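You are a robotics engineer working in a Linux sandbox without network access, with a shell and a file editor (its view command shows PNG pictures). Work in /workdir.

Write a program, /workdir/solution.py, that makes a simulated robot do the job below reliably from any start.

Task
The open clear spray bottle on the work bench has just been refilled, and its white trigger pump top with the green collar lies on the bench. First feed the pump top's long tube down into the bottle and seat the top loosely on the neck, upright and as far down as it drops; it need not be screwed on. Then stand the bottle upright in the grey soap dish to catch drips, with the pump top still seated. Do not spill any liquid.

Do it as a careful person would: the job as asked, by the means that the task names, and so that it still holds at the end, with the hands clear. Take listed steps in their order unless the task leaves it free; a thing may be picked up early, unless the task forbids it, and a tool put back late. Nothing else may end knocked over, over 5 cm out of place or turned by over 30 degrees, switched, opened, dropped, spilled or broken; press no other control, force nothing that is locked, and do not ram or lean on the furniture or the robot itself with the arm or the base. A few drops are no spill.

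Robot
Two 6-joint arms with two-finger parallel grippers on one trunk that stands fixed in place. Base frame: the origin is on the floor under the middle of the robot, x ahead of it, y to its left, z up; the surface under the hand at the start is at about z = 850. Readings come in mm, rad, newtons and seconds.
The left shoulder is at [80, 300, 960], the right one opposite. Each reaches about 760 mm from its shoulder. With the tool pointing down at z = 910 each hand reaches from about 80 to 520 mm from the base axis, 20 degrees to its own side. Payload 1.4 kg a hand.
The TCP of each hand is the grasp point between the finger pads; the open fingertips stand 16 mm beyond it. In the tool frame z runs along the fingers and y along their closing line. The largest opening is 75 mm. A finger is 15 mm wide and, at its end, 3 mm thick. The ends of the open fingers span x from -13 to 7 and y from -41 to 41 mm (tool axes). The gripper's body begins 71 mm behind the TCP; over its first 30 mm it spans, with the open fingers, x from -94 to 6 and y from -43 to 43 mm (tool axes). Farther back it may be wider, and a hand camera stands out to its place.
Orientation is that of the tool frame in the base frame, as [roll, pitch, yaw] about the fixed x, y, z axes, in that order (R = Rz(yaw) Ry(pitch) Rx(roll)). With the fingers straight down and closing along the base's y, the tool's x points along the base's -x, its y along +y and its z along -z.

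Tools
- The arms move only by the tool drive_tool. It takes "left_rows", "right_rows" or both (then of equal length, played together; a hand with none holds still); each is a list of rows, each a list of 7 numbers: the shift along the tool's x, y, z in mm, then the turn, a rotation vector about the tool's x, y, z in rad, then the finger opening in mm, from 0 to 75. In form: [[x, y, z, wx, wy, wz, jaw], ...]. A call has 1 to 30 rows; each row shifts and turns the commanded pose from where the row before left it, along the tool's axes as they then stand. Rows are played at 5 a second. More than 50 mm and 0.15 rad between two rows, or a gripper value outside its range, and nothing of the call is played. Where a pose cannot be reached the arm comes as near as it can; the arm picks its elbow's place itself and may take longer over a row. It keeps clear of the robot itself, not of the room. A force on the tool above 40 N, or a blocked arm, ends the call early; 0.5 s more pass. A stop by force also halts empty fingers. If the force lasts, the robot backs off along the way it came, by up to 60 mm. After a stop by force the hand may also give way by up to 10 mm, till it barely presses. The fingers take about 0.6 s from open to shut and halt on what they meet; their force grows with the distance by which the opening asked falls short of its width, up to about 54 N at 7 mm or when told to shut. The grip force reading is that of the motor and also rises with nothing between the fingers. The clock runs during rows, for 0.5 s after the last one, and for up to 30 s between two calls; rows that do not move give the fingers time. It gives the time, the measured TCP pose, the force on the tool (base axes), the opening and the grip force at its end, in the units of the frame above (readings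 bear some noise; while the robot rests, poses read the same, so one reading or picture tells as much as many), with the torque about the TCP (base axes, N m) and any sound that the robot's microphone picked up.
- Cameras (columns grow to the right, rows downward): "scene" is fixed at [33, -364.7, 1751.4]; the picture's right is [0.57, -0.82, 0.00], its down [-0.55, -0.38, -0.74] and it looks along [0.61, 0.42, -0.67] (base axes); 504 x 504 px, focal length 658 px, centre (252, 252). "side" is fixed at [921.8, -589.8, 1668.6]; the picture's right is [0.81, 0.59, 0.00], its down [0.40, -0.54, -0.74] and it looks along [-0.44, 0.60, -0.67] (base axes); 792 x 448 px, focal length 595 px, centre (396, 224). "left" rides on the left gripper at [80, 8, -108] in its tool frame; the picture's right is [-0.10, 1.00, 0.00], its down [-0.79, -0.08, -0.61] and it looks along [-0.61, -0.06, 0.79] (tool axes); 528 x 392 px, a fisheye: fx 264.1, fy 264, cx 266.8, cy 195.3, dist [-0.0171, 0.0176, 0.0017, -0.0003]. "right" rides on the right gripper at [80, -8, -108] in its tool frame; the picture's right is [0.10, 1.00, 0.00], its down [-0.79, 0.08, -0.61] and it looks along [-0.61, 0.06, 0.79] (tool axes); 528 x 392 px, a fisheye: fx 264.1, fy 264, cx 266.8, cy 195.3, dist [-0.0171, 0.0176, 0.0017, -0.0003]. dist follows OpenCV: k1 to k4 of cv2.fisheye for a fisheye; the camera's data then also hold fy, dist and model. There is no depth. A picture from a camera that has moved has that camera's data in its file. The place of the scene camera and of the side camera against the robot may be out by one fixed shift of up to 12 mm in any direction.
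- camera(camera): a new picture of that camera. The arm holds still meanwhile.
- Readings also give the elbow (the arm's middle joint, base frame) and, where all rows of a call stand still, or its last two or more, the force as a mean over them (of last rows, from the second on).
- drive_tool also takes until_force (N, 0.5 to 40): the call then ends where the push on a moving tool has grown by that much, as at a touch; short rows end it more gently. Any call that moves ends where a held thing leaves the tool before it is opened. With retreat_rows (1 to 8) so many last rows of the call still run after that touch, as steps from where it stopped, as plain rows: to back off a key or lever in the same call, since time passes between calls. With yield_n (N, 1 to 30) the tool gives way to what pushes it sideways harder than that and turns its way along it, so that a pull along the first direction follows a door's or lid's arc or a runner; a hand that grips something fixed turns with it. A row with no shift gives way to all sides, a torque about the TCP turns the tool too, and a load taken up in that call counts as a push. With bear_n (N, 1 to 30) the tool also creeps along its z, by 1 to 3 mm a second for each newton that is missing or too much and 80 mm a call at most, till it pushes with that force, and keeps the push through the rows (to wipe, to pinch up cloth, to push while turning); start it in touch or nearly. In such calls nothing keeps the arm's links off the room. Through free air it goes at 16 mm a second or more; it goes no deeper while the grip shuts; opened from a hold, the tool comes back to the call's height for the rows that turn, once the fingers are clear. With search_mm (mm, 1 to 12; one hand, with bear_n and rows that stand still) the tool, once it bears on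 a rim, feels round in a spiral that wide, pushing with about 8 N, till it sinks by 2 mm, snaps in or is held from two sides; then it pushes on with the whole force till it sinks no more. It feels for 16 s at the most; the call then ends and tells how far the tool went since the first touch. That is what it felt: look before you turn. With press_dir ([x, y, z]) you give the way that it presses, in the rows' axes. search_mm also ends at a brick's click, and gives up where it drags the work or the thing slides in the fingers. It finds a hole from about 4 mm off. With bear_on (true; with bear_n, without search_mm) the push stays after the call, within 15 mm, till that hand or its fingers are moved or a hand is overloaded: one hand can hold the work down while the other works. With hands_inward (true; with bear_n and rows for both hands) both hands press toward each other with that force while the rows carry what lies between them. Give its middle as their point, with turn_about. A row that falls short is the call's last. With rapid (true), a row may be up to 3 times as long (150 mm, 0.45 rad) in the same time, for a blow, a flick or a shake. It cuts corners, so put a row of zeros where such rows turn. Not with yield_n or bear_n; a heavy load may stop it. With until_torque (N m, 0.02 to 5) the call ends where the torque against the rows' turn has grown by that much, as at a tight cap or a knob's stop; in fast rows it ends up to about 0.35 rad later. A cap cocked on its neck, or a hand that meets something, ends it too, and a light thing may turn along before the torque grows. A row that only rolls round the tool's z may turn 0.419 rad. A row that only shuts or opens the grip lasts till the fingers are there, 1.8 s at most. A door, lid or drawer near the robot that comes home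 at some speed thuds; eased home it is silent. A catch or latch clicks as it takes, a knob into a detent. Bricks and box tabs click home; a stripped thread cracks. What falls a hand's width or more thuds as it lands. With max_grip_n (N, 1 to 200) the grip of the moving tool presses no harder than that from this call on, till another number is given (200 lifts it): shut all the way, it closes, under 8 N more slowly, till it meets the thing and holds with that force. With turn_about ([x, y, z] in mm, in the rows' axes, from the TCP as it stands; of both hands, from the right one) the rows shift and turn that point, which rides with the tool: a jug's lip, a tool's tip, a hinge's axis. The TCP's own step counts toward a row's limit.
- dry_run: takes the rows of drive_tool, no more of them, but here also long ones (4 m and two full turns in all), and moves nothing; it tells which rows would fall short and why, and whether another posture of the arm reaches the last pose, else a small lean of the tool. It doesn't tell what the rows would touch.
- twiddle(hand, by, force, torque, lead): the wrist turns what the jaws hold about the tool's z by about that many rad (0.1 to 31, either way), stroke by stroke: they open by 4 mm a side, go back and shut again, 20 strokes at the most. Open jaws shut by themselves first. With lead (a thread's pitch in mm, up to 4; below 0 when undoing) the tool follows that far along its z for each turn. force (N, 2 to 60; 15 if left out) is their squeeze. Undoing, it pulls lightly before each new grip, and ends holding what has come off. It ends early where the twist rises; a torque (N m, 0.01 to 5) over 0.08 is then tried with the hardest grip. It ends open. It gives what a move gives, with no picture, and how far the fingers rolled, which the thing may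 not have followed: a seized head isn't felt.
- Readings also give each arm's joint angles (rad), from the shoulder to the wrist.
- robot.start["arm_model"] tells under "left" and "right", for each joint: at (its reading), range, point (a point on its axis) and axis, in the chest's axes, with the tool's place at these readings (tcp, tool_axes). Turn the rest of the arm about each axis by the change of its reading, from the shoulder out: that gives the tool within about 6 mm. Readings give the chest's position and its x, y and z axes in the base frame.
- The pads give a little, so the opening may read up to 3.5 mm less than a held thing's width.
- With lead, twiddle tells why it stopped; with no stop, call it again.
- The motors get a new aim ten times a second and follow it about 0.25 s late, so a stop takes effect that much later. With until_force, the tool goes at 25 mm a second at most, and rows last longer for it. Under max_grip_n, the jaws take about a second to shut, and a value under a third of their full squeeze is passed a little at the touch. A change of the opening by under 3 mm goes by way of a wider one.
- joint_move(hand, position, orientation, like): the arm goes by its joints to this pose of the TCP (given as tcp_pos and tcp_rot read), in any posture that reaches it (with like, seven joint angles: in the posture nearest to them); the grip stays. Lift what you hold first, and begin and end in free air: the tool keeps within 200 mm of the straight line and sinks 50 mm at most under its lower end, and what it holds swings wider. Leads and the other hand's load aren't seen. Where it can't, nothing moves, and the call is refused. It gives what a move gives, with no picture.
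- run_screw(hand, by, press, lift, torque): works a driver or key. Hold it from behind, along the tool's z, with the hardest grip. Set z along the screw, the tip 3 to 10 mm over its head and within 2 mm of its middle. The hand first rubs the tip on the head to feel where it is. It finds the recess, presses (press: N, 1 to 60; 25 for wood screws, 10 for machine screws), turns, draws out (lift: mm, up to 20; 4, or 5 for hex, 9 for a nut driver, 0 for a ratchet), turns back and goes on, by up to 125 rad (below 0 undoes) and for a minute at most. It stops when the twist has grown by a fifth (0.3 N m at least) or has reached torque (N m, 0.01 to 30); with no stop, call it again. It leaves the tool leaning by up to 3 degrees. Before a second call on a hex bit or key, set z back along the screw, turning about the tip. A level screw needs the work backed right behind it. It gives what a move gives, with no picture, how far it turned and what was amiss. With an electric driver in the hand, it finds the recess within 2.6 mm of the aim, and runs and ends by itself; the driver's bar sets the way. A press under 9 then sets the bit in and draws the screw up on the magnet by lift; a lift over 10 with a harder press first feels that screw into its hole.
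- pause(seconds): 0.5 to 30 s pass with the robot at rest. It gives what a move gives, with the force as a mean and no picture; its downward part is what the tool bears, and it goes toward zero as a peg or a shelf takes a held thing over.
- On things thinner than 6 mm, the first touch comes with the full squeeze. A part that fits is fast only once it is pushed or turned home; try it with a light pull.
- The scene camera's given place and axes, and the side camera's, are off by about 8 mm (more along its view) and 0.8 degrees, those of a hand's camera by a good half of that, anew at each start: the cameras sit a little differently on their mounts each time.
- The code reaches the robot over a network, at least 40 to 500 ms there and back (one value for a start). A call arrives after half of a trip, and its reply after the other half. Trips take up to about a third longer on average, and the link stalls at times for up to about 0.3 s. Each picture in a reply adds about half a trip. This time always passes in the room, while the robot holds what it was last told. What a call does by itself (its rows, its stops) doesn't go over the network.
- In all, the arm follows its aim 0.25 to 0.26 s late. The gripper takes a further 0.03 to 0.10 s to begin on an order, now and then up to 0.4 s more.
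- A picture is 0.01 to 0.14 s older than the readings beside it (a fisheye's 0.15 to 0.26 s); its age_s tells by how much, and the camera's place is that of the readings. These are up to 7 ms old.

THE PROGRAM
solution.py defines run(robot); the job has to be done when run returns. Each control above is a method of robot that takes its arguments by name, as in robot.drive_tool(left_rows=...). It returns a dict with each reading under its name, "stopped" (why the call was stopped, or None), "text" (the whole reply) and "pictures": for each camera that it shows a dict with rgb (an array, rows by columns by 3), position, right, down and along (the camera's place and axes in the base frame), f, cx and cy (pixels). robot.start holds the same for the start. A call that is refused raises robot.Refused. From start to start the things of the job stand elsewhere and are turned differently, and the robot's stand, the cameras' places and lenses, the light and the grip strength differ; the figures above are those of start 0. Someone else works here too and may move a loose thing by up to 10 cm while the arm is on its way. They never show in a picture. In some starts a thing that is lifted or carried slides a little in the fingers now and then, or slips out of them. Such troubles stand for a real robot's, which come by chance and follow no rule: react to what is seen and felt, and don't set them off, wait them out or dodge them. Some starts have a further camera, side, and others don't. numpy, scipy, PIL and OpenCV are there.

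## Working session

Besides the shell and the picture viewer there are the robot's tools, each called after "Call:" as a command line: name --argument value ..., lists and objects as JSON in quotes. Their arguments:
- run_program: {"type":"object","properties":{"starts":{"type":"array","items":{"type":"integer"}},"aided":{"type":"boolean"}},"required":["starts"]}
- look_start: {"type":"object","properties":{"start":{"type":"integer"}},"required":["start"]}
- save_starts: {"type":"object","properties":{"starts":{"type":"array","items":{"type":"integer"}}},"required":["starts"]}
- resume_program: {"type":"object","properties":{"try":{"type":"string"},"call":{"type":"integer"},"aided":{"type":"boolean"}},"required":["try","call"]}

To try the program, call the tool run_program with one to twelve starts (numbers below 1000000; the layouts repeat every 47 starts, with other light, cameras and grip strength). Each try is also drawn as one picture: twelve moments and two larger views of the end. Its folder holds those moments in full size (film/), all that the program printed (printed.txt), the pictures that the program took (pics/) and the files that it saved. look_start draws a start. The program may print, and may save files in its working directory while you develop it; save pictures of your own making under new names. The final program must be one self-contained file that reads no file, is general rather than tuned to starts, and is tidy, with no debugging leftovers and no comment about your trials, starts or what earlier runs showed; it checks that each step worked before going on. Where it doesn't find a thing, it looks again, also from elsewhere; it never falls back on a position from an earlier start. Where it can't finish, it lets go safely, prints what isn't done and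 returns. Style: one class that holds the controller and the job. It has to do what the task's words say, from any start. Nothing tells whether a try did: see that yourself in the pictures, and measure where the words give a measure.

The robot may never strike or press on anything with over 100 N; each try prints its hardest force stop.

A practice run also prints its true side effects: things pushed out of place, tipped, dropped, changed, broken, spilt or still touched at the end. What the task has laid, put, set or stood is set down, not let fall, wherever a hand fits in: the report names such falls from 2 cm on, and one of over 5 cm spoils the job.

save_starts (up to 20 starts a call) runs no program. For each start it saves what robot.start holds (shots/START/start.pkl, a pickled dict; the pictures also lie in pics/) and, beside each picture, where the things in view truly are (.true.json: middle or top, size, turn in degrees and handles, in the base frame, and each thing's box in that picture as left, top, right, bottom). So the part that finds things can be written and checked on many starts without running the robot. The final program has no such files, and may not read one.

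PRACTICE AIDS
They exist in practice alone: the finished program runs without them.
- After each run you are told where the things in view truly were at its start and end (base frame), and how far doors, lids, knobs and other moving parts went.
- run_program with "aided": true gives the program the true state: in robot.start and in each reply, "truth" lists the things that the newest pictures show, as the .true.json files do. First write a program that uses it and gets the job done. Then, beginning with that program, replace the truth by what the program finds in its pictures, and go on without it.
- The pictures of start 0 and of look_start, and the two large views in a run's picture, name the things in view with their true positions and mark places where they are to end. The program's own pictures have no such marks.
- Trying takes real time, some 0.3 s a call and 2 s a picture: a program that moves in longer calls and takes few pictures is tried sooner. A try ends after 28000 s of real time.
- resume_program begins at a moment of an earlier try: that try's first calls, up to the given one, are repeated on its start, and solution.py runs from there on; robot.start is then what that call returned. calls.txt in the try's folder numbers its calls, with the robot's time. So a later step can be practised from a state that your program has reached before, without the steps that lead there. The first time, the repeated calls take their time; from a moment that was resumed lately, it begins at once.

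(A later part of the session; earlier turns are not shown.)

```bash
cd /workdir/dev; cat parts/10_head.py parts/12_shapes.py parts/20_arm.py
```

```text
"""Seat a trigger pump top on its spray bottle, then stand the bottle in the soap dish.

Poses are 4 x 4 matrices in the base frame, in mm. A "read" pose is what the motors
report; all other poses are true ones, corrected by a calibration from the hand cameras.
A "hold" is the pose of a thing in the tool frame.
"""
from collections import namedtuple
from functools import cache

import cv2
import numpy as np
from numpy.linalg import inv, norm
from scipy import ndimage
from scipy.spatial import KDTree
from scipy.spatial.distance import cdist
from scipy.spatial.transform import Rotation

BENCH = 850.0
UP = np.array([0.0, 0.0, 1.0])
SIDE = {"left": 1.0, "right": -1.0}
OTHER = {"left": "right", "right": "left"}

# The arm: links from the shoulder to the wrist's motor, the wrist in the tool frame, and for each
# joint the range that is used, its stiffness (N m per rad) and how far friction makes it trail.
LINKS = np.array([264.0, 252.3, 74.0, 65.0])
WRIST = np.array([-44.0, 0.0, -166.4])
JOINT_LOW = np.array([-1.4, -0.65, 0.2, -1.29, -1.53, -2.06])
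JOINT_HIGH = np.array([1.4, 2.05, 2.6, 1.77, 1.53, 2.06])
STIFFNESS = np.array([80.0, 80.0, 80.0, 10.0, 10.0, 10.0])
FRICTION = np.radians([0.2, 0.5, 0.4, 0.4, 0.35, 0.3])
FINGERTIPS = np.array([[6.2, -39.2, 16.0], [6.2, 39.2, 16.0]])
OPEN = 75.0
GRIP_FORCE = 18.0
LONG_LEAD = 36.0
STANDOFF = 70.0
HOVER = 30.0
CARRY_HEIGHTS = np.array([15.0, 42.0, 70.0, 110.0, 160.0])
Plan = namedtuple("Plan", "thing hand grip goal cost")

# Places of the right camera, mirrored for the left: position, heading, pitch and roll.
CALIBRATION_LOOKS = [
    ((220, -440, 1100), 20, 42, 0), ((200, -430, 1250), 5, 40, -40),
    ((170, -300, 1270), 20, 34, 0), ((250, -250, 1300), 15, 25, 50),
    ((260, -170, 1200), 25, 45, 40), ((230, -130, 1080), -15, 35, 0),
    ((220, -220, 1130), 10, 35, -50)]
SURVEY_LOOKS = [
    ((240, -135, 1170), 0, 58, 0), ((210, -260, 1050), 12, 42, 0), ((210, -410, 1160), 22, 54, 0)]
FURTHER_LOOKS = [
    ((230, -320, 1200), -22, 56, 0), ((200, -150, 1120), 0, 76, 0),
    ((320, -180, 1290), 10, 54, 0), ((200, -400, 1120), 10, 74, 0)]

# Heights on the bottle, in the dish and on the pump top, whose origin is the middle of its
# collar, with the nozzle toward +x. SEATED is that origin's height on the bottle.
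WAIST, RIM, SEATED = 171.0, 238.0, 233.0
DISH_FLOOR = 9.0
COLLAR_EDGE, TUBE_TIP = -11.5, -217.0
FULL_DEPTH = RIM - SEATED - TUBE_TIP
# How the top rests on its nozzle and on either side: height, pitch and roll.
TOP_RESTS = [(49, -11, 0), (18, 6, 90), (18, 6, -90)]
WEIGHT = {"bottle": 2.6, "top": 0.3}
WIDTH = {"bottle": 42.5, "top": 32.0}
OPENING = {"bottle": OPEN, "top": 43.0}

# Each part is a stack of rings: height, half length, half width, squareness, shift along x.
# The head and the nozzle are stacked along x and shifted along z instead.
RINGS = {
    "body": [(0, 33.6, 19.6, 3, 0), (5, 36.3, 20.5, 3.2, 0), (40, 42.8, 21.5, 3.4, 0),
             (80, 47.2, 23.5, 3.3, 0), (110, 45.8, 26, 2.8, 0), (130, 42.8, 25.4, 2.7, 0),
             (145, 34.8, 23.6, 2.4, 0), (160, 22.3, 21.3, 2, 0)],
    "waist": [(160, 21.6, 21.6, 2, 0), (182, 22.2, 22.2, 2, 0), (194, 21.6, 21.6, 2, 0),
              (201, 20.2, 20.2, 2, 0), (207, 17.6, 17.6, 2, 0), (211, 14.4, 14.4, 2, 0)],
    "neck": [(216, 13.7, 13.7, 2, 0), (236, 14.1, 14.1, 2, 0)],
    "dish": [(0.5, 46, 28.5, 4, 0), (8, 53, 35.6, 4.3, 0), (22.3, 61, 44, 4.5, 0)],
    "collar": [(-10.7, 16.9, 16.9, 2, 0), (10, 16.7, 16.7, 2, 0), (12, 15.6, 15.6, 2, 0)],
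    "tube": [(-217, 2.4, 2.4, 2, 6), (-170, 2.4, 2.4, 2, 2.4), (-110, 2.2, 2.2, 2, 0),
             (-28, 2, 2, 2, 0)],
    "head": [(-39.5, 5, 6, 2.5, 31), (-32, 13.5, 9.5, 3, 37), (-21, 20, 12, 3, 38),
             (0, 23, 12.3, 3, 34), (15, 19, 12, 3, 35.6), (28, 14, 10.7, 3, 39),
             (44, 9.5, 10, 3, 41)],
    "nozzle": [(45, 8.5, 8.5, 3, 41), (54, 7.7, 7.7, 3, 41), (57, 4.3, 4.3, 2.5, 41)]}
CLOSED_ENDS = {"body": (1, 0), "waist": (0, 0), "neck": (0, 0), "tube": (1, 0)}
# The shapes that are fitted to pictures, and what each part counts toward a match.
SHAPES = {"bottle": {"body": 1, "waist": 0.5, "neck": 0.3}, "dish": {"dish": 1},
          "top": {"collar": 1, "tube": 1, "head": 0.2, "nozzle": 0.2},
          "cap": {"collar": 1, "head": 0.3, "nozzle": 0.3}}
# The map in which a part's edges are looked for, where it is not the tint.
EDGE_MAPS = {"collar": "green", "nozzle": "green", "dish": "dusky"}
# The round stretches of bottle and top: a map, the span of its values, the heights and the rings.
ROUND = {"bottle": ("tint", (-0.03, 0.08), range(185, 236), RINGS["waist"] + RINGS["neck"]),
         "top": ("green", (0, 0.06), range(-16, -3), RINGS["collar"])}

# For a first search: points of each thing, the map that they are looked up in, and a weight.
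CIRCLE = np.array([(np.cos(a), np.sin(a), 0) for a in np.arange(8) * np.pi / 4])
PROBES = {
    "bottle": [(np.outer([135, 160, 180, 200, 215], UP), "bluish", 1),
               (CIRCLE * 22 + 15 * UP, "blue", 1)],
    "dish": [(CIRCLE * 35 + 15 * UP, "bluish", 1.2), (CIRCLE * 35 + 15 * UP, "blue", -0.7),
             (CIRCLE * 90 + 15 * UP, "bluish", -1)],
    "top": [(np.vstack([np.eye(3), -np.eye(3)]) * 10, "greenish", 1)],
    "tube": [(np.outer(np.arange(-205, -30, 15), UP), "thin", 1)],
    "head": [([(52, 0, 41)], "spot", 1), ([(-28, 0, 38), (20, 0, 42), (36, 0, 40)], "pale", 1)]}

# The doubt about a pose that is searched for, refined or held: mm along the base's axes and
# degrees about its own. A held thing may also have pivoted (degrees) or slid down (mm).
SPREAD = {"bottle": (10, 10, 4, 0.5, 0.5, 15), "dish": (10, 10, 1, 0, 0, 15),
          "top": (5, 5, 5, 4, 4, 12)}
FINE_SPREAD = {"bottle": (4, 4, 1, 0.1, 0.1, 2), "dish": (4, 4, 0.4, 0, 0, 5),
               "top": (2, 2, 2, 1, 1, 1.5)}
HOLD_SPREAD = {"bottle": (3, 3, 5, 2, 2, 2), "top": (4, 4, 4, 2, 4, 4), "cap": (3, 3, 3, 0.3, 0.6, 2)}
PIVOTS = [0, 12, -12, 25, -25, 40, -40, 55, -55, 70, -70, 85, -85]
SLIDES, SLIDE_SPREAD = [0, 10, 30, 50], (12, 12, 8, 4, 4, 6)
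FAIR_MATCH, CLEAR_MATCH = 0.38, 0.62
# How far off an unmoved thing may seem, and how far round it colours are not taken for clutter.
STRAY = {"bottle": 12, "dish": 24, "top": 12}
SHADOW = {"bottle": 70, "dish": 20, "top": 25}

# For keeping clear: balls (x, y, z, radius) that cover the hand, one finger and the things.
BALLS = {
    "hand": [(x, y, -88, 26) for x in (-18, -70) for y in (-20, 20)]
    + [(-44, 0, -128, 33), (10, 0, -113, 12), (40, 0, -113, 12), (77, 0, -111, 20)],
    "finger": [(-1, 2, 8, 8), (-8, 4, -10, 13), (-10, 7, -34, 16), (-34, 6, -34, 13),
               (-12, 11, -58, 18), (-45, 10, -56, 18), (-80, 6, -66, 15)],
    "bottle": [(x, 0, z, 28) for x in (-22, 22) for z in (28, 60, 92, 124)]
    + [(0, 0, 160, 25), (0, 0, 190, 24), (0, 0, 223, 17)],
    "dish": [(x, y, 0, 26) for x in (-40, 0, 40) for y in (-22, 22)],
    "top": [(0, 0, 0, 19), (-19, 0, 38, 21), (14, 0, 38, 19), (45, 0, 41, 13), (34, 0, 10, 8),
            (41, 0, -14, 8)] + [(0, 0, z, 5) for z in range(-214, -20, 20)]}
# The forearm's balls: their centres as blends of the arm's points, and their radii.
FOREARM = np.vstack([np.linspace((1, 0, 0, 0), (0, 1, 0, 0), 6), (0, 0, 1, 0), (0, 0, 0, 1)])
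FOREARM_RADII = [60, 56, 50, 45, 42, 45, 42, 42]


class SprayBottleJob:
    """The controller and the job. A step that fails raises RuntimeError."""

    def __init__(self, robot):
        self.robot = robot
        self.reading = robot.start
        self.command = {hand: self.read_pose(hand) for hand in SIDE}
        self.jaw = {hand: OPEN for hand in SIDE}
        self.load = {hand: 0.0 for hand in SIDE}
        self.start_joints = {hand: self.read_joints(hand) for hand in SIDE}
        self.joint_error = {hand: np.zeros(6) for hand in SIDE}
        self.base_error = {hand: np.zeros(3) for hand in SIDE}
        self.mount_error = {hand: np.eye(4) for hand in SIDE}
        self.unblocked = {}
        self.random = np.random.default_rng(0)
        self.surfaces = {part: self.surface(part) for part in RINGS}
        self.where = {}
        self.bench_edge = 0.0
        self.clutter = np.zeros((0, 4))
        self.holder = self.held = self.grip = self.taken_from = None
        self.holds = {}
        self.way_out = {}
        self.setbacks = 0

    # ---------------------------------------------------------------- geometry

    @staticmethod
    def frame(position=(0, 0, 0), turn=(0, 0, 0)):
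        """The pose with this position and rotation vector."""
        pose = np.eye(4)
        pose[:3, :3] = cv2.Rodrigues(np.array(turn, float))[0]
        pose[:3, 3] = position
        return pose

    @staticmethod
    def turned(axis, degrees):
        """Turns about the axis "x", "y" or "z", as poses."""
        a, b = {"x": (1, 2), "y": (2, 0), "z": (0, 1)}[axis]
        angle = np.radians(degrees)
        pose = np.zeros(np.shape(angle) + (4, 4)) + np.eye(4)
        pose[..., a, a] = pose[..., b, b] = np.cos(angle)
        pose[..., b, a], pose[..., a, b] = np.sin(angle), -np.sin(angle)
        return pose

    @staticmethod
    def shifted(pose, shift):
        change = np.zeros(np.shape(shift)[:-1] + (4, 4))
        change[..., :3, 3] = shift
        return pose + change

    def raised(self, pose, height):
        return self.shifted(pose, np.multiply.outer(height, UP))

    def backed(self, pose, distance):
        return self.shifted(pose, -np.asarray(distance)[..., None] * pose[..., :3, 2])

    def aimed(self, position, heading, pitch, roll=0.0):
        """Tool poses whose fingers point along a heading, pitched down and rolled (degrees)."""
        axes = self.turned("z", heading) @ self.turned("y", 90 + pitch) @ self.turned("z", roll)
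        return self.shifted(axes, position)

    @staticmethod
    def placed(pose, points):
        return np.asarray(points, float) @ pose[:3, :3].T + pose[:3, 3]

    @staticmethod
    def turn_of(pose):
        return Rotation.from_matrix(pose[:3, :3]).as_rotvec()

    @staticmethod
    def heading_of(vector):
        return np.degrees(np.arctan2(vector[1], vector[0]))

    @staticmethod
    def tilt_of(pose):
        return np.degrees(np.arccos(np.clip(pose[2, 2], -1, 1)))

    @staticmethod
    def combinations(*choices):
        """One array for each list of choices; together they run through all combinations."""
        return np.reshape(np.meshgrid(*choices), (len(choices), -1))

    def apart(self, a, b):
        """The distance and the angle between two poses."""
        step = inv(a) @ b
        return norm(step[:3, 3]), norm(self.turn_of(step))

    # -------------------------------------------------------------- kinematics

    @staticmethod
    def arm_root(hand):
        return np.array([60.0, 300.0 * SIDE[hand], 960.0])

    def joints(self, hand, read):
        """Joint angles of read poses; out of reach, the elbow comes out straight."""
        x, y, z = np.moveaxis(read[..., :3, :] @ np.r_[WRIST, 1] - self.arm_root(hand), -1, 0)
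        swing = np.arctan2(y, x)
        axes = self.turned("z", -np.degrees(swing)) @ read
        lean = (np.arctan2(axes[..., 0, 2], axes[..., 2, 2]) + 1) % (2 * np.pi) - 1
        upper, fore, last = LINKS[:3]
        out, rise = np.hypot(x, y) - 20 - last * np.sin(lean), z - last * np.cos(lean)
        cosine = np.clip((out**2 + rise**2 - upper**2 - fore**2) / (2 * upper * fore), -1, 1)
        elbow = np.arccos(cosine)
        shoulder = np.arctan2(out, rise) - np.arctan2(fore * np.sin(elbow), upper + fore * cosine)
        return np.stack([swing, shoulder, elbow, lean - shoulder - elbow,
                         np.arcsin(np.clip(axes[..., 1, 2], -1, 1)),
                         np.arctan2(axes[..., 1, 0], axes[..., 1, 1])], axis=-1)

    def arm_points(self, hand, joints):
        """The elbow, the joint after it, the wrist and the motor that stands off the wrist."""
        swing, leans = joints[..., :1], np.insert(joints[..., 1:4], 3, -np.pi / 2, -1).cumsum(-1)
        out, rise = 20 + np.cumsum(LINKS * np.sin(leans), -1), np.cumsum(LINKS * np.cos(leans), -1)
        return self.arm_root(hand) + np.stack([out * np.cos(swing), out * np.sin(swing), rise], -1)

    def forward(self, hand, joints):
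        """The read pose of these joint angles."""
        swing, shoulder, elbow, bend, sway, roll = np.moveaxis(np.degrees(joints), -1, 0)
        axes = (self.turned("z", swing) @ self.turned("y", shoulder + elbow + bend)
                @ self.turned("x", -sway) @ self.turned("z", roll))
        wrist = self.arm_points(hand, joints)[..., 2, :]
        return self.shifted(axes, wrist - axes[..., :3, :3] @ WRIST)

    def pose_at(self, hand, joints):
        """The true pose at these read joint angles."""
        return self.shifted(self.forward(hand, joints + self.joint_error[hand]),
                            self.base_error[hand])

    def joints_for(self, hand, pose):
        """The read joint angles at which the tool truly has this pose."""
        return (self.joints(hand, self.shifted(pose, -self.base_error[hand]))
                - self.joint_error[hand])

    def slack(self, hand, poses):
        """How far the tightest joint stays from its end; negative if a pose is out of reach."""
        joints = self.joints_for(hand, poses)
        reach_left = 0.37 * (joints[..., 2] ** 2 - JOINT_LOW[2] ** 2)
        return np.minimum(np.minimum(joints - JOINT_LOW, JOINT_HIGH - joints).min(-1), reach_left)

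    def read_pose(self, hand):
        turn = Rotation.from_euler("xyz", self.reading[hand + "_tcp_rot"]).as_rotvec()
        return self.frame(self.reading[hand + "_tcp_pos"], turn)

    def read_joints(self, hand):
        return self.joints(hand, self.read_pose(hand))

    def pose(self, hand):
        return self.pose_at(hand, self.read_joints(hand))

    def gap(self, hand):
        return self.reading[hand + "_finger_gap"]

    def bearing(self, hand, pose):
        return self.heading_of(pose[:3, 3] - self.arm_root(hand))

    def eye_pose(self, hand, eye, heading, pitch, roll=0.0):
        """The tool pose that puts the hand's camera at this place."""
        return self.aimed(eye, heading, pitch, roll) @ self.frame((-80, -8 * SIDE[hand], 108))

    def mirrored_look(self, hand, look):
        (x, y, z), heading, pitch, roll = look
        sign = -SIDE[hand]
        return self.eye_pose(hand, (x, sign * y, z), sign * heading, pitch, sign * roll)
```

```bash
cd /workdir/dev; cat old/parts_039/24_move.py
```

```text
    # ------------------------------------------------------------------ motion

    @staticmethod
    def eased(steps):
        """Shares of a way that begin and end gently, none longer than one of so many steps."""
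        even = np.linspace(0, 1, int(1.4 * steps) + 2)[1:]
        return 0.2 * even + 0.8 * even**2 * (3 - 2 * even)

    def line(self, start, end, step, turn):
        """Poses along a straight line, at most so many mm and rad apart."""
        steps = max(np.divide(self.apart(start, end), (step, turn)))
        whole_turn, whole_shift = self.turn_of(inv(start) @ end), (end - start)[:3, 3]
        return [self.shifted(start @ self.frame(turn=whole_turn * share), whole_shift * share)
                for share in (self.eased(steps) if steps > 1 else [1])]

    def arc(self, hand, start, end, step):
        """Joint angles along a straight line between two postures, about so many mm apart."""
        poses = self.forward(hand, np.linspace(start, end, 5))
        distance, angle = np.sum([self.apart(a, b) for a, b in zip(poses, poses[1:])], axis=0)
        return start + np.outer(self.eased(max(distance, 330 * angle) / step), end - start)

    def sag(self, hand, joints):
        """How far the soft joints give under the hand's load."""
        heights = self.forward(hand, joints + np.eye(7, 6) / 1000)[:, 2, 3]
        return (heights[:6] - heights[6]) * self.load[hand] / STIFFNESS

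    def aim_for(self, hand, joints):
        return self.forward(hand, np.clip(joints + self.sag(hand, joints), JOINT_LOW, JOINT_HIGH))

    def commands(self, hand, postures, lag=0.0):
        """Read poses that lead the arm through postures, ahead by its friction and its sag.

        A long lead is taken back at the end, since an arm that rests far from its command
        counts as blocked.
        """
        path, before = [self.command[hand]], self.read_joints(hand)
        for joints in postures:
            way = np.clip((joints - before) / 0.015, -1, 1)
            lag, before = lag + np.maximum(FRICTION - lag * np.sign(way), 0) * way, joints
            path += self.line(path[-1], self.aim_for(hand, joints + lag), 49, 0.148)
        if self.apart(path[-1], self.forward(hand, before))[0] > LONG_LEAD:
            path += [path[-1]] + self.line(path[-1], self.aim_for(hand, before), 49, 0.148)
        return path[1:]

    def renew_command(self, hand):
        """After a move that was cut short the command is unknown: give one that holds the arm."""
        self.command[hand] = goal = self.aim_for(hand, self.read_joints(hand))
        self.reading = self.robot.joint_move(
            hand=hand, position=goal[:3, 3].tolist(), like=list(self.reading[hand + "_joint angles"]),
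            orientation=Rotation.from_matrix(goal[:3, :3]).as_euler("xyz").tolist())

    def drive(self, paths, rest=1):
        """Play read poses for one or both hands."""
        count = max(len(path) for path in paths.values()) + rest
        for first in range(0, count, 30):
            rows, command = {hand + "_rows": [] for hand in paths}, dict(self.command)
            for hand, path in paths.items():
                for index in range(first, min(first + 30, count)):
                    pose = path[index] if index < len(path) else command[hand]
                    step, command[hand] = inv(command[hand]) @ pose, pose
                    row = np.r_[step[:3, 3], self.turn_of(step), self.jaw[hand]]
                    rows[hand + "_rows"].append(row.tolist())
            self.reading = self.robot.drive_tool(**rows, max_grip_n=GRIP_FORCE)
            self.command, stopped = command, self.reading["stopped"]
            cut_short = stopped or "out of reach" in self.reading["text"]
            for hand in paths if cut_short else ():
                self.attempt(self.renew_command, hand)
            self.follow_hand()
            if stopped:
                raise RuntimeError(f"a move was stopped: {stopped}")
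            if cut_short:
                return

    def follow_hand(self):
        for thing, hold in self.holds.items():
            self.where[thing] = self.pose(self.holder) @ hold

    def slide(self, hand, *goals, step=18.0):
        """Go straight through poses, allowing for how far the joints now trail their command."""
        now, poses = self.read_joints(hand), [self.pose(hand)]
        for goal in goals:
            poses += self.line(poses[-1], goal, step, step / 250)
        lag = self.joints(hand, self.command[hand]) - now - self.sag(hand, now)
        self.drive({hand: self.commands(hand, self.joints_for(hand, np.array(poses[1:])), lag)})

    def settle(self, hand, goal, within=2.0, step=18.0, tries=4):
        """Go straight to a pose and correct until the tool is there."""
        for _ in range(tries):
            distance, angle = self.apart(self.pose(hand), goal)
            if distance < within and angle < 0.008 + 0.004 * within:
                return
            self.slide(hand, goal, step=step)

    def bear(self, hand, load):
        """Aim at where the hand now is, so that it bears this load (N) and presses on nothing."""
        self.load[hand] = load
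        goal = self.commands(hand, [self.read_joints(hand)])[-1]
        self.drive({hand: self.line(self.command[hand], goal, 10, 0.04)})

    def set_jaw(self, hand, opening):
        self.jaw[hand] = opening
        self.drive({hand: []}, rest=2)

    # ----------------------------------------------------------- keeping clear

    @staticmethod
    def balls(name, poses):
        balls = np.array(BALLS[name], float)
        moved = np.column_stack([balls[:, :3], np.ones(len(balls))]) @ np.swapaxes(poses, -1, -2)
        moved[..., 3] = balls[:, 3]
        return moved

    def arm_balls(self, hand, poses, opening=None):
        """Balls that cover the forearm and the hand; with no opening given, also what it holds."""
        forearm = FOREARM @ self.arm_points(hand, self.joints_for(hand, poses))
        balls = [np.insert(forearm, 3, FOREARM_RADII, axis=-1), self.balls("hand", poses)]
        if opening is None and hand == self.holder:
            balls += [self.balls(thing, poses @ hold) for thing, hold in self.holds.items()]
        for side in (1, -1):
            shift = side * (opening or self.gap(hand)) / 2
            finger = self.shifted(np.diag([1, side, 1, 1]), (0, shift, 0))
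            balls.append(self.balls("finger", poses @ finger))
        return np.concatenate(balls, -2)

    def obstacles(self, without=()):
        """Balls for the clutter and for the loose things that are not held."""
        return np.vstack([self.clutter] + [self.balls(thing, pose) for thing, pose in self.where.items()
                                           if thing not in without and thing not in self.holds])

    def all_obstacles(self, hand):
        """The obstacles together with the other arm."""
        return np.vstack([self.obstacles(), self.arm_balls(OTHER[hand], self.pose(OTHER[hand]))])

    @staticmethod
    def gaps(balls, others):
        """For each ball, the space between it and the nearest of the others."""
        distances, nearest = KDTree(others[:, :3]).query(balls[..., :3], k=4)
        return (distances - others[nearest, 3]).min(-1) - balls[..., 3]

    def clearance(self, hand, poses, obstacles, opening=None):
        """The arm's distance from the obstacles, and its height over the bench."""
        balls = self.arm_balls(hand, poses, opening)
        return self.gaps(balls, obstacles).min(-1), (balls[..., 2] - balls[..., 3]).min(-1) - BENCH

    def travel(self, hand, goal):
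        """Go to a pose by the shortest way that keeps clear, over at most two stopovers."""
        start, obstacles = self.pose(hand), self.all_obstacles(hand)
        stops = [self.mirrored_look(hand, look) for look in SURVEY_LOOKS + CALIBRATION_LOOKS[:4]]
        for pose in (start, goal):
            inward = -self.turned("z", self.bearing(hand, pose))[:3, 0]
            stops += [self.backed(pose, 60)] + [
                self.shifted(pose, back * inward + rise * UP) for back, rise
                in ((0, 80), (0, 170), (40, 280), (70, 0), (70, 110), (150, 40), (150, 200))]
        joints = self.joints_for(hand, np.array([start, goal] + stops)).clip(JOINT_LOW, JOINT_HIGH)
        poses = self.pose_at(hand, joints)
        costs = cdist(joints, joints) * 100 + cdist(poses[:, :3, 3], poses[:, :3, 3]) + 30
        if hand == self.holder:
            costs += 3 * np.maximum(self.bench_edge + 90 - poses[:, 0, 3], 0)
        between = range(2, len(joints))
        routes = sorted([(0, 1)] + [(0, a, 1) for a in between]
                        + [(0, a, b, 1) for a in between for b in between if a != b],
                        key=lambda route: costs[route[:-1], route[1:]].sum())
        room_at_ends = np.minimum(*self.clearance(hand, poses[:2], obstacles))

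        @cache
        def leeway(a, b):
            postures = np.linspace(joints[a], joints[b], int(costs[a, b] / 20) + 3)
            room = np.minimum(*self.clearance(hand, self.pose_at(hand, postures), obstacles))
            wanted = (room_at_ends + 120 * cdist(postures, joints[:2]) - 5).min(1, initial=30)
            return (room - wanted).min()

        for shortfall in (0, 15):
            for route in routes:
                legs = list(zip(route, route[1:]))
                if all(leeway(a, b) > -shortfall for a, b in legs):
                    step = 36 if hand == self.holder else 47
                    postures = [self.arc(hand, joints[a], joints[b], step) for a, b in legs]
                    return self.drive({hand: self.commands(hand, np.vstack(postures))})
        raise RuntimeError(f"the {hand} arm has no clear way")
```

```bash
cd /workdir/dev; cat parts/45_job.py; cat parts/49_run.py
```

```text
    # ----------------------------------------------------------- looking round

    def tour(self, looks):
        """Both hands go through these looks and take a picture at each."""
        views = []
        for look in looks:
            goals = {hand: self.joints_for(hand, self.mirrored_look(hand, look)) for hand in SIDE}
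            self.drive({hand: self.commands(hand, self.arc(hand, self.read_joints(hand), goal, 47))
                        for hand, goal in goals.items()})
            views += self.look_with_both()
        return views

    def look_with_both(self):
        return [self.look(hand) for hand in SIDE]

    def park(self, hand):
        if hand != self.holder:
            self.jaw[hand] = OPEN
            self.travel(hand, self.mirrored_look(hand, SURVEY_LOOKS[-1]))

    def watch(self, hand, target, elevation, distance, heading=None, coming=()):
        """Aim a camera at a pose from about there, clear of the other hand's coming poses.

        After each setback it looks from another side.
        """
        if heading is None:
            heading = self.bearing(hand, target) - 15 * SIDE[hand]
        heading += (0, 30, -25)[self.setbacks % 3] * SIDE[hand]
        turn, rise, farther, nod = self.combinations(
            range(-80, 81, 10), range(-24, 17, 8), (1, 1.15, 1.35, 1.6, 2), (0, 8, -8))
        sight = self.aimed(target[:3, 3], heading + turn, elevation + rise)
        eyes = self.backed(sight, distance * farther)[:, :3, 3]
        poses = self.eye_pose(hand, eyes, heading + turn, elevation + rise + nod + 20)
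        coming = [self.pose(OTHER[hand]), *coming]
        other_arm = self.arm_balls(OTHER[hand], np.array([self.backed(coming[-1], STANDOFF), *coming]))
        costs = self.effort(hand, poses, np.vstack([self.obstacles(), *other_arm]) + [0, 0, 0, 20])
        costs += abs(turn) / 3 + abs(rise) + 50 * farther + abs(nod)
        beam = np.insert(np.linspace(self.backed(sight, 90)[:, :3, 3], eyes, 10), 3, 20, axis=-1)
        costs += 40 * (self.gaps(beam, np.vstack([self.obstacles(), other_arm[-1]])).min(0) < 0)
        if costs.min() < np.inf:
            self.travel(hand, poses[costs.argmin()])
        else:
            self.park(hand)

    def prepare(self):
        """Raise the hands, calibrate them and find the bench's edge."""
        self.drive({hand: self.line(pose, self.shifted(pose, (-40, 0, 100)), 40, 0.1)
                    for hand, pose in self.command.items()}, rest=0)
        views = self.tour(CALIBRATION_LOOKS + SURVEY_LOOKS)
        if self.calibrate(views) < 100:
            views = self.tour(FURTHER_LOOKS) + views
            self.calibrate(views)
        self.find_bench_edge(views)

    def locate_top(self, views):
        """Find the top on the bench, or else on the bottle."""
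        found = self.search("top", views, (self.bench_edge, -650, BENCH + 15), (900, 550, BENCH + 80))
        if not any(match > CLEAR_MATCH for _, match in found):
            seat = self.where["bottle"] @ self.frame(SEATED * UP)
            for hand in SIDE:
                self.watch(hand, seat, 8, 290)
            close = self.look_with_both()
            heading, height = self.combinations(range(0, 360, 45), (0, 16))
            for guess in self.raised(seat @ self.turned("z", heading), height):
                pose, match = self.fit("cap", close, guess, (4, 4, 6, 4, 4, 20))
                if match > 0.5:
                    found.append((pose, match + 0.1))
        return self.note("top", found)

    def survey(self):
        """Find the bottle, the dish, the top and the clutter, if need be from further places."""
        views = []
        for looks in (SURVEY_LOOKS, FURTHER_LOOKS):
            for hand in SIDE:
                self.park(hand)
            views += self.tour(looks)
            if self.locate("bottle", views) and self.locate("dish", views) and self.locate_top(views):
                return self.map_clutter(views)
        raise RuntimeError("the bottle, the dish and the top are not all to be seen")

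    def relocate_bottle(self):
        """Find the bottle anew while the top is held: roughly with the free hand, then with both."""
        views, watcher = [], OTHER[self.holder]
        for hand, turn in ((watcher, -30), (watcher, 20), (self.holder, 10)):
            middle = self.raised(self.where["bottle"], 100)
            self.watch(hand, middle, 36, 380, self.bearing(hand, middle) + turn * SIDE[hand])
            views.append(self.look(hand))
            if len(views) > 1 and not self.locate("bottle", views):
                raise RuntimeError("the bottle is not to be seen")

    # ----------------------------------------------------------------- the job

    @staticmethod
    def opening_for(thing, hold):
        """Taken from behind, the top leaves the fingers more room than taken from its side."""
        return 56.0 if thing == "top" and abs(hold[1, 0]) < 0.7 else OPENING[thing]

    def pick(self, plan):
        """Close in on a thing, checking that it stays where it is, and grip it."""
        thing, hand, grip = plan[:3]
        standoff = self.backed(self.where[thing] @ grip, STANDOFF)
        middle = self.raised(self.where[thing], 110 * (thing == "bottle"))
        self.watch(OTHER[hand], middle, 30, 380, coming=[standoff, self.where[thing] @ grip])
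        self.jaw[hand] = self.opening_for(thing, inv(grip))
        self.travel(hand, standoff)
        self.way_out = {hand: [standoff]}
        for distance in (35, 0, 0):
            self.confirm(thing, self.look_with_both())
            self.settle(hand, self.backed(self.where[thing] @ grip, distance), 1.5, step=12)
        if self.apart(self.pose(hand), self.where[thing] @ grip)[0] > 6:
            raise RuntimeError(f"the fingers do not get round the {thing}")
        self.set_jaw(hand, 0)
        self.held, self.holder, self.grip = thing, hand, grip
        self.way_out, self.taken_from = {}, self.where[thing]
        self.holds = {part: inv(self.pose(hand)) @ self.where[part] for part in self.cargo(thing)}
        if self.grip_has_changed():
            self.release()
            raise RuntimeError(f"the fingers did not close on the {thing}")

    def release(self):
        """Open the holding hand and draw it back."""
        hand, opening = self.holder, self.opening_for(self.held, self.holds[self.held])
        self.bear(hand, 0)
        self.way_out, self.holder, self.held, self.holds = {}, None, None, {}
        self.set_jaw(hand, opening)
        self.slide(hand, self.backed(self.pose(hand), STANDOFF), step=14)

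    def straighten(self, tool, forks):
        """Lead the tube of a pivoted top back with the other hand, as it may be caught at the camera."""
        hand, helper = self.holder, OTHER[self.holder]
        self.park(helper)
        self.travel(hand, tool)
        forks = self.pose(hand) @ forks
        self.travel(helper, self.backed(forks[0], STANDOFF))
        self.settle(helper, forks[0], 4)
        self.set_jaw(helper, 12)
        self.attempt(self.slide, helper, *forks)
        self.set_jaw(helper, OPEN)
        self.slide(helper, self.backed(self.pose(helper), STANDOFF))
        self.holds["top"] = inv(self.grip)
        self.check_hold(self.look_with_both())

    def lift(self, height):
        """Take the held thing's weight and raise it until its origin is so high over the bench."""
        if self.bottle_has_sunk():
            raise RuntimeError("the bottle is held too high up to be lifted")
        hand, missing = self.holder, BENCH + height - self.where[self.held][2, 3]
        self.bear(hand, sum(WEIGHT[thing] for thing in self.holds))
        if missing > 0:
            self.settle(hand, self.raised(self.pose(hand), missing), 4, step=12)

    def holding(self, pose):
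        """The tool pose that gives the held thing this pose."""
        return pose @ inv(self.holds[self.held])

    def lower(self, goal):
        """Set the held thing down; returns whether it came down all the way."""
        hand = self.holder
        self.settle(hand, self.holding(self.raised(goal, 16)), step=10)
        self.way_out = {hand: [self.raised(self.pose(hand), 10)]}
        self.slide(hand, self.holding(self.raised(goal, -5)), step=5)
        if self.where[self.held][2, 3] > goal[2, 3] + 8:
            self.check_hold(self.look_with_both())
        return self.where[self.held][2, 3] < goal[2, 3] + 8

    def ground(self):
        """Lower the held thing straight down until it rests on whatever is under it."""
        lowest = (self.balls(self.held, self.where[self.held]) @ [0, 0, 1, -1]).min()
        self.slide(self.holder, self.raised(self.pose(self.holder), BENCH - 4 - lowest), step=5)

    def seat_collar(self, heading, low_side):
        """Hook the tilted collar over the rim on one side, slide it about until it sinks and right it.

        The tube's bend leaves more room for tilting toward the nozzle than away from it.
        """
        hand, slant = self.holder, 7 + 1.5 * np.cos(np.radians(low_side - heading))

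        def tool_at(along, across, height, tilt=slant):
            edge = (self.turned("z", low_side) @ self.frame((along, across, height))
                    @ self.turned("y", tilt) @ self.turned("z", heading - low_side))
            rim = self.placed(self.where["bottle"], RIM * UP)
            return self.holding(self.shifted(edge, rim) @ self.frame(-COLLAR_EDGE * UP))

        for _ in range(3):
            self.settle(hand, tool_at(4, 0, 9), 1.5, step=6)
            if norm(self.sight_neck()) < 1.2:
                break
        self.slide(hand, tool_at(4, 0, -3), step=3)
        for place in ((-6, 0, -6), (-3, 6, -7), (-3, -6, -7)):
            self.slide(hand, tool_at(*place), step=1.8)
            if self.tube_depth() > FULL_DEPTH - 11:
                break
        self.slide(hand, tool_at(-1, 0, -12, 2), tool_at(0, 0, -22, 0), step=3)

    def seat_top(self, heading):
        """Try to seat the collar from either end of the bottle's long axis, along which it tips least."""
        hand, watcher = self.holder, OTHER[self.holder]
        along = heading + (self.heading_of(self.where["bottle"][:3, 0]) - heading + 90) % 180 - 90
        for _ in range(3):
            self.watch(watcher, self.raised(self.where["bottle"], RIM), -12, 220,
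                       self.heading_of(self.pose(hand)[:3, 2]) - 80 * SIDE[watcher],
                       [self.raised(self.pose(hand), self.tube_depth() - FULL_DEPTH)])
            self.check_hold(self.look_with_both())
            for low_side in (along, along + 180):
                self.seat_collar(heading, low_side)
                if self.top_is_seated():
                    return
                self.lift(RIM - COLLAR_EDGE + 10)
            self.setbacks += 1

    def feed_tube(self, plan):
        """Lead the tube down through the neck while the other hand watches."""
        hand, watcher = self.holder, OTHER[self.holder]

        def tool_at(depth):
            return self.holding(self.feeding(*plan.goal, depth))

        def advance_to(depth):
            depths = np.append(np.arange(max(self.tube_depth(), -HOVER) + 12, depth - 3, 12), depth)
            self.way_out = {hand: tool_at(np.linspace(depths[0] - 12, -HOVER, 15))}
            self.slide(hand, *tool_at(depths))
            if self.apart(self.pose(hand), tool_at(depth))[0] > 12:
                raise RuntimeError("the tube does not go down")
            self.settle(hand, tool_at(depth))

        self.park(watcher)
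        self.travel(hand, tool_at(-HOVER))
        self.watch(watcher, self.raised(self.where["bottle"], RIM), 14, 340,
                   coming=tool_at([80, FULL_DEPTH, -HOVER]))
        for depth in (-15, -8, 25, 90, 180):
            views = self.look_with_both()
            self.confirm("bottle", [view for view in views if view["hand"] == watcher], depth == -15)
            self.check_hold(views)
            turn = self.tilt_of(inv(self.holds["top"]) @ inv(plan.grip))
            if turn > 6 and np.isinf(self.ways("top", self.feeding(*plan.goal, [[depth, 210]]))[0]):
                raise RuntimeError("the top has turned too far in the fingers")
            if depth <= 25:
                self.settle(hand, tool_at(min(depth, -8)), 1.2)
            elif self.tube_depth() < 0:
                raise RuntimeError("the tube is not in the neck")
            if depth > 0:
                advance_to(depth)

    def place_top(self):
        """Put the held top on the bottle, or lay it down handier if this grip does not allow that."""
        self.lift(110)
        self.check_hold(self.look_with_both())
        plan = self.plan_feeding()
        if not plan:
            return self.put_aside()
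        if self.tube_depth() < 150:
            self.feed_tube(plan)
        self.seat_top(plan.goal[0])
        return self.release()

    def low_way(self, goal):
        """Poses that bring the held bottle over a goal, just high enough to pass what is there."""
        start = self.where["bottle"]
        way = np.array([start] + self.line(start, goal, 16, 0.06))
        way = self.raised(way[:, None], BENCH + CARRY_HEIGHTS - way[:, None, 2, 3])
        room, _ = self.clearance(self.holder, self.holding(self.raised(way, -15)), self.obstacles())
        if not (room > 0).any(1).all():
            raise RuntimeError("the bottle has no clear way")
        return way[np.arange(len(way)), ndimage.maximum_filter1d((room > 0).argmax(1), 5)]

    def carry_bottle(self, goal, to_dish=False):
        """Bring the held bottle over a goal, with checks at each stage; returns the last pictures."""
        hand, way = self.holder, self.low_way(goal)
        self.watch(OTHER[hand], self.raised(goal, 60), 32, 360, coming=self.holding(way))
        for stage in np.split(way, 1 + np.flatnonzero(abs(np.diff(way[:, 2, 3])) > 1)) + [way[-1:]]:
            self.lift(stage[0, 2, 3] - BENCH)
            if self.where["bottle"][2, 3] < stage[0, 2, 3] - 13:
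                raise RuntimeError("the bottle does not come up")
            views = self.look_with_both()
            self.check_hold(views)
            if to_dish and any(map(self.shows_dish, views)):
                self.confirm("dish", views)
            for stretch in np.array_split(stage, len(stage) // 4 + 1):
                self.slide(hand, *self.holding(stretch))
                if self.grip_has_changed():
                    self.check_hold(self.look_with_both())
        return views

    def place_bottle(self):
        """Stand the held bottle in the dish, or on a handier spot if it is not ready for that."""
        plan = self.top_is_seated() and self.plan_into_dish()
        if not plan:
            return self.put_aside()
        in_dish = inv(self.where["dish"]) @ plan.goal
        self.confirm("dish", self.carry_bottle(plan.goal, to_dish=True))
        goal = self.where["dish"] @ in_dish
        self.settle(self.holder, self.holding(self.raised(goal, 28)), 3)
        if not self.lower(goal):
            raise RuntimeError("the bottle does not come down in the dish")
        return self.release()

    def put_aside(self):
        """Leave the held thing on a handier spot of the bench, or else where it came from.

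        A top that has pivoted in the fingers is only straightened.
        """
        straightening = self.has_pivoted() and self.tube_depth() < 0 and self.plan_straightening()
        if straightening:
            self.straighten(*straightening)
        else:
            plan = self.plan_shifting(self.held)
            self.put_down(plan.goal if plan else self.taken_from)
            self.release()

    def put_down(self, goal):
        """Set the held thing down; a top with its tube deep in the bottle stays there."""
        if self.held == "bottle":
            self.carry_bottle(goal)
            self.lower(goal)
        elif self.tube_depth() < 150:
            self.park(OTHER[self.holder])
            self.lift(RIM - TUBE_TIP + HOVER if self.tube_depth() > 0 else 110)
            self.travel(self.holder, self.holding(self.raised(goal, 50)))
            self.lower(goal)

    def bottle_is_in_dish(self):
        bottle = inv(self.where["dish"]) @ self.where["bottle"]
        return (norm(bottle[:2, 3]) < 18 and bottle[2, 3] < DISH_FLOOR + 8
                and self.tilt_of(bottle) < 4)

    def advance(self):
        """Move one thing. Returns True if a survey shows that nothing is left to do."""
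        if self.held == "top" and self.tube_depth() < 0:
            self.relocate_bottle()
        elif not self.held:
            self.survey()
            if self.top_is_seated() and self.bottle_is_in_dish():
                return True
            plan = self.plan_next()
            if not plan:
                raise RuntimeError("neither hand can take what is needed next")
            self.pick(plan)
        if self.held == "top":
            self.place_top()
        else:
            self.place_bottle()
        return False

    def recover(self, give_up_hold):
        """After a failed step, let go of what is lost or rests safely, or else back out."""
        if self.held and (self.gap(self.holder) < 15 or self.held == "top" and self.tube_depth() > 195):
            self.release()
        if self.held == "bottle" and not self.bottle_has_sunk():
            self.attempt(self.check_hold, self.look_with_both())
        if self.bottle_has_sunk():
            self.ground()
            self.release()
        way_out, self.way_out = self.way_out, {}
        for hand, poses in way_out.items():
            self.slide(hand, *poses)
        if self.held == "bottle":
            self.put_down(self.taken_from)
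            self.release()
        elif self.held and give_up_hold:
            self.put_aside()

    def attempt(self, step, *arguments):
        """A step's result, or None after telling why it failed."""
        try:
            return step(*arguments)
        except (RuntimeError, self.robot.Refused) as trouble:
            print(f"{step.__name__}: {trouble}")
            return None

    def work(self):
        """Go on until the job is seen to be done, or until it keeps failing."""
        self.prepare()
        failures = 0
        for _ in range(16):
            done = self.attempt(self.advance)
            if done:
                return True
            failures = failures + 1 if done is None else 0
            if failures:
                self.setbacks += 1
                self.attempt(self.recover, failures >= 2)
            if failures >= 5:
                break
        return False

    def run(self):
        if not self.attempt(self.work):
            print("Not done: the bottle is not seen standing in the dish with its top seated.")
        if self.held:
            self.attempt(self.ground)
            self.attempt(self.release)
        for hand in SIDE:
            self.attempt(self.park, hand)


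def run(robot):
    SprayBottleJob(robot).run()
```

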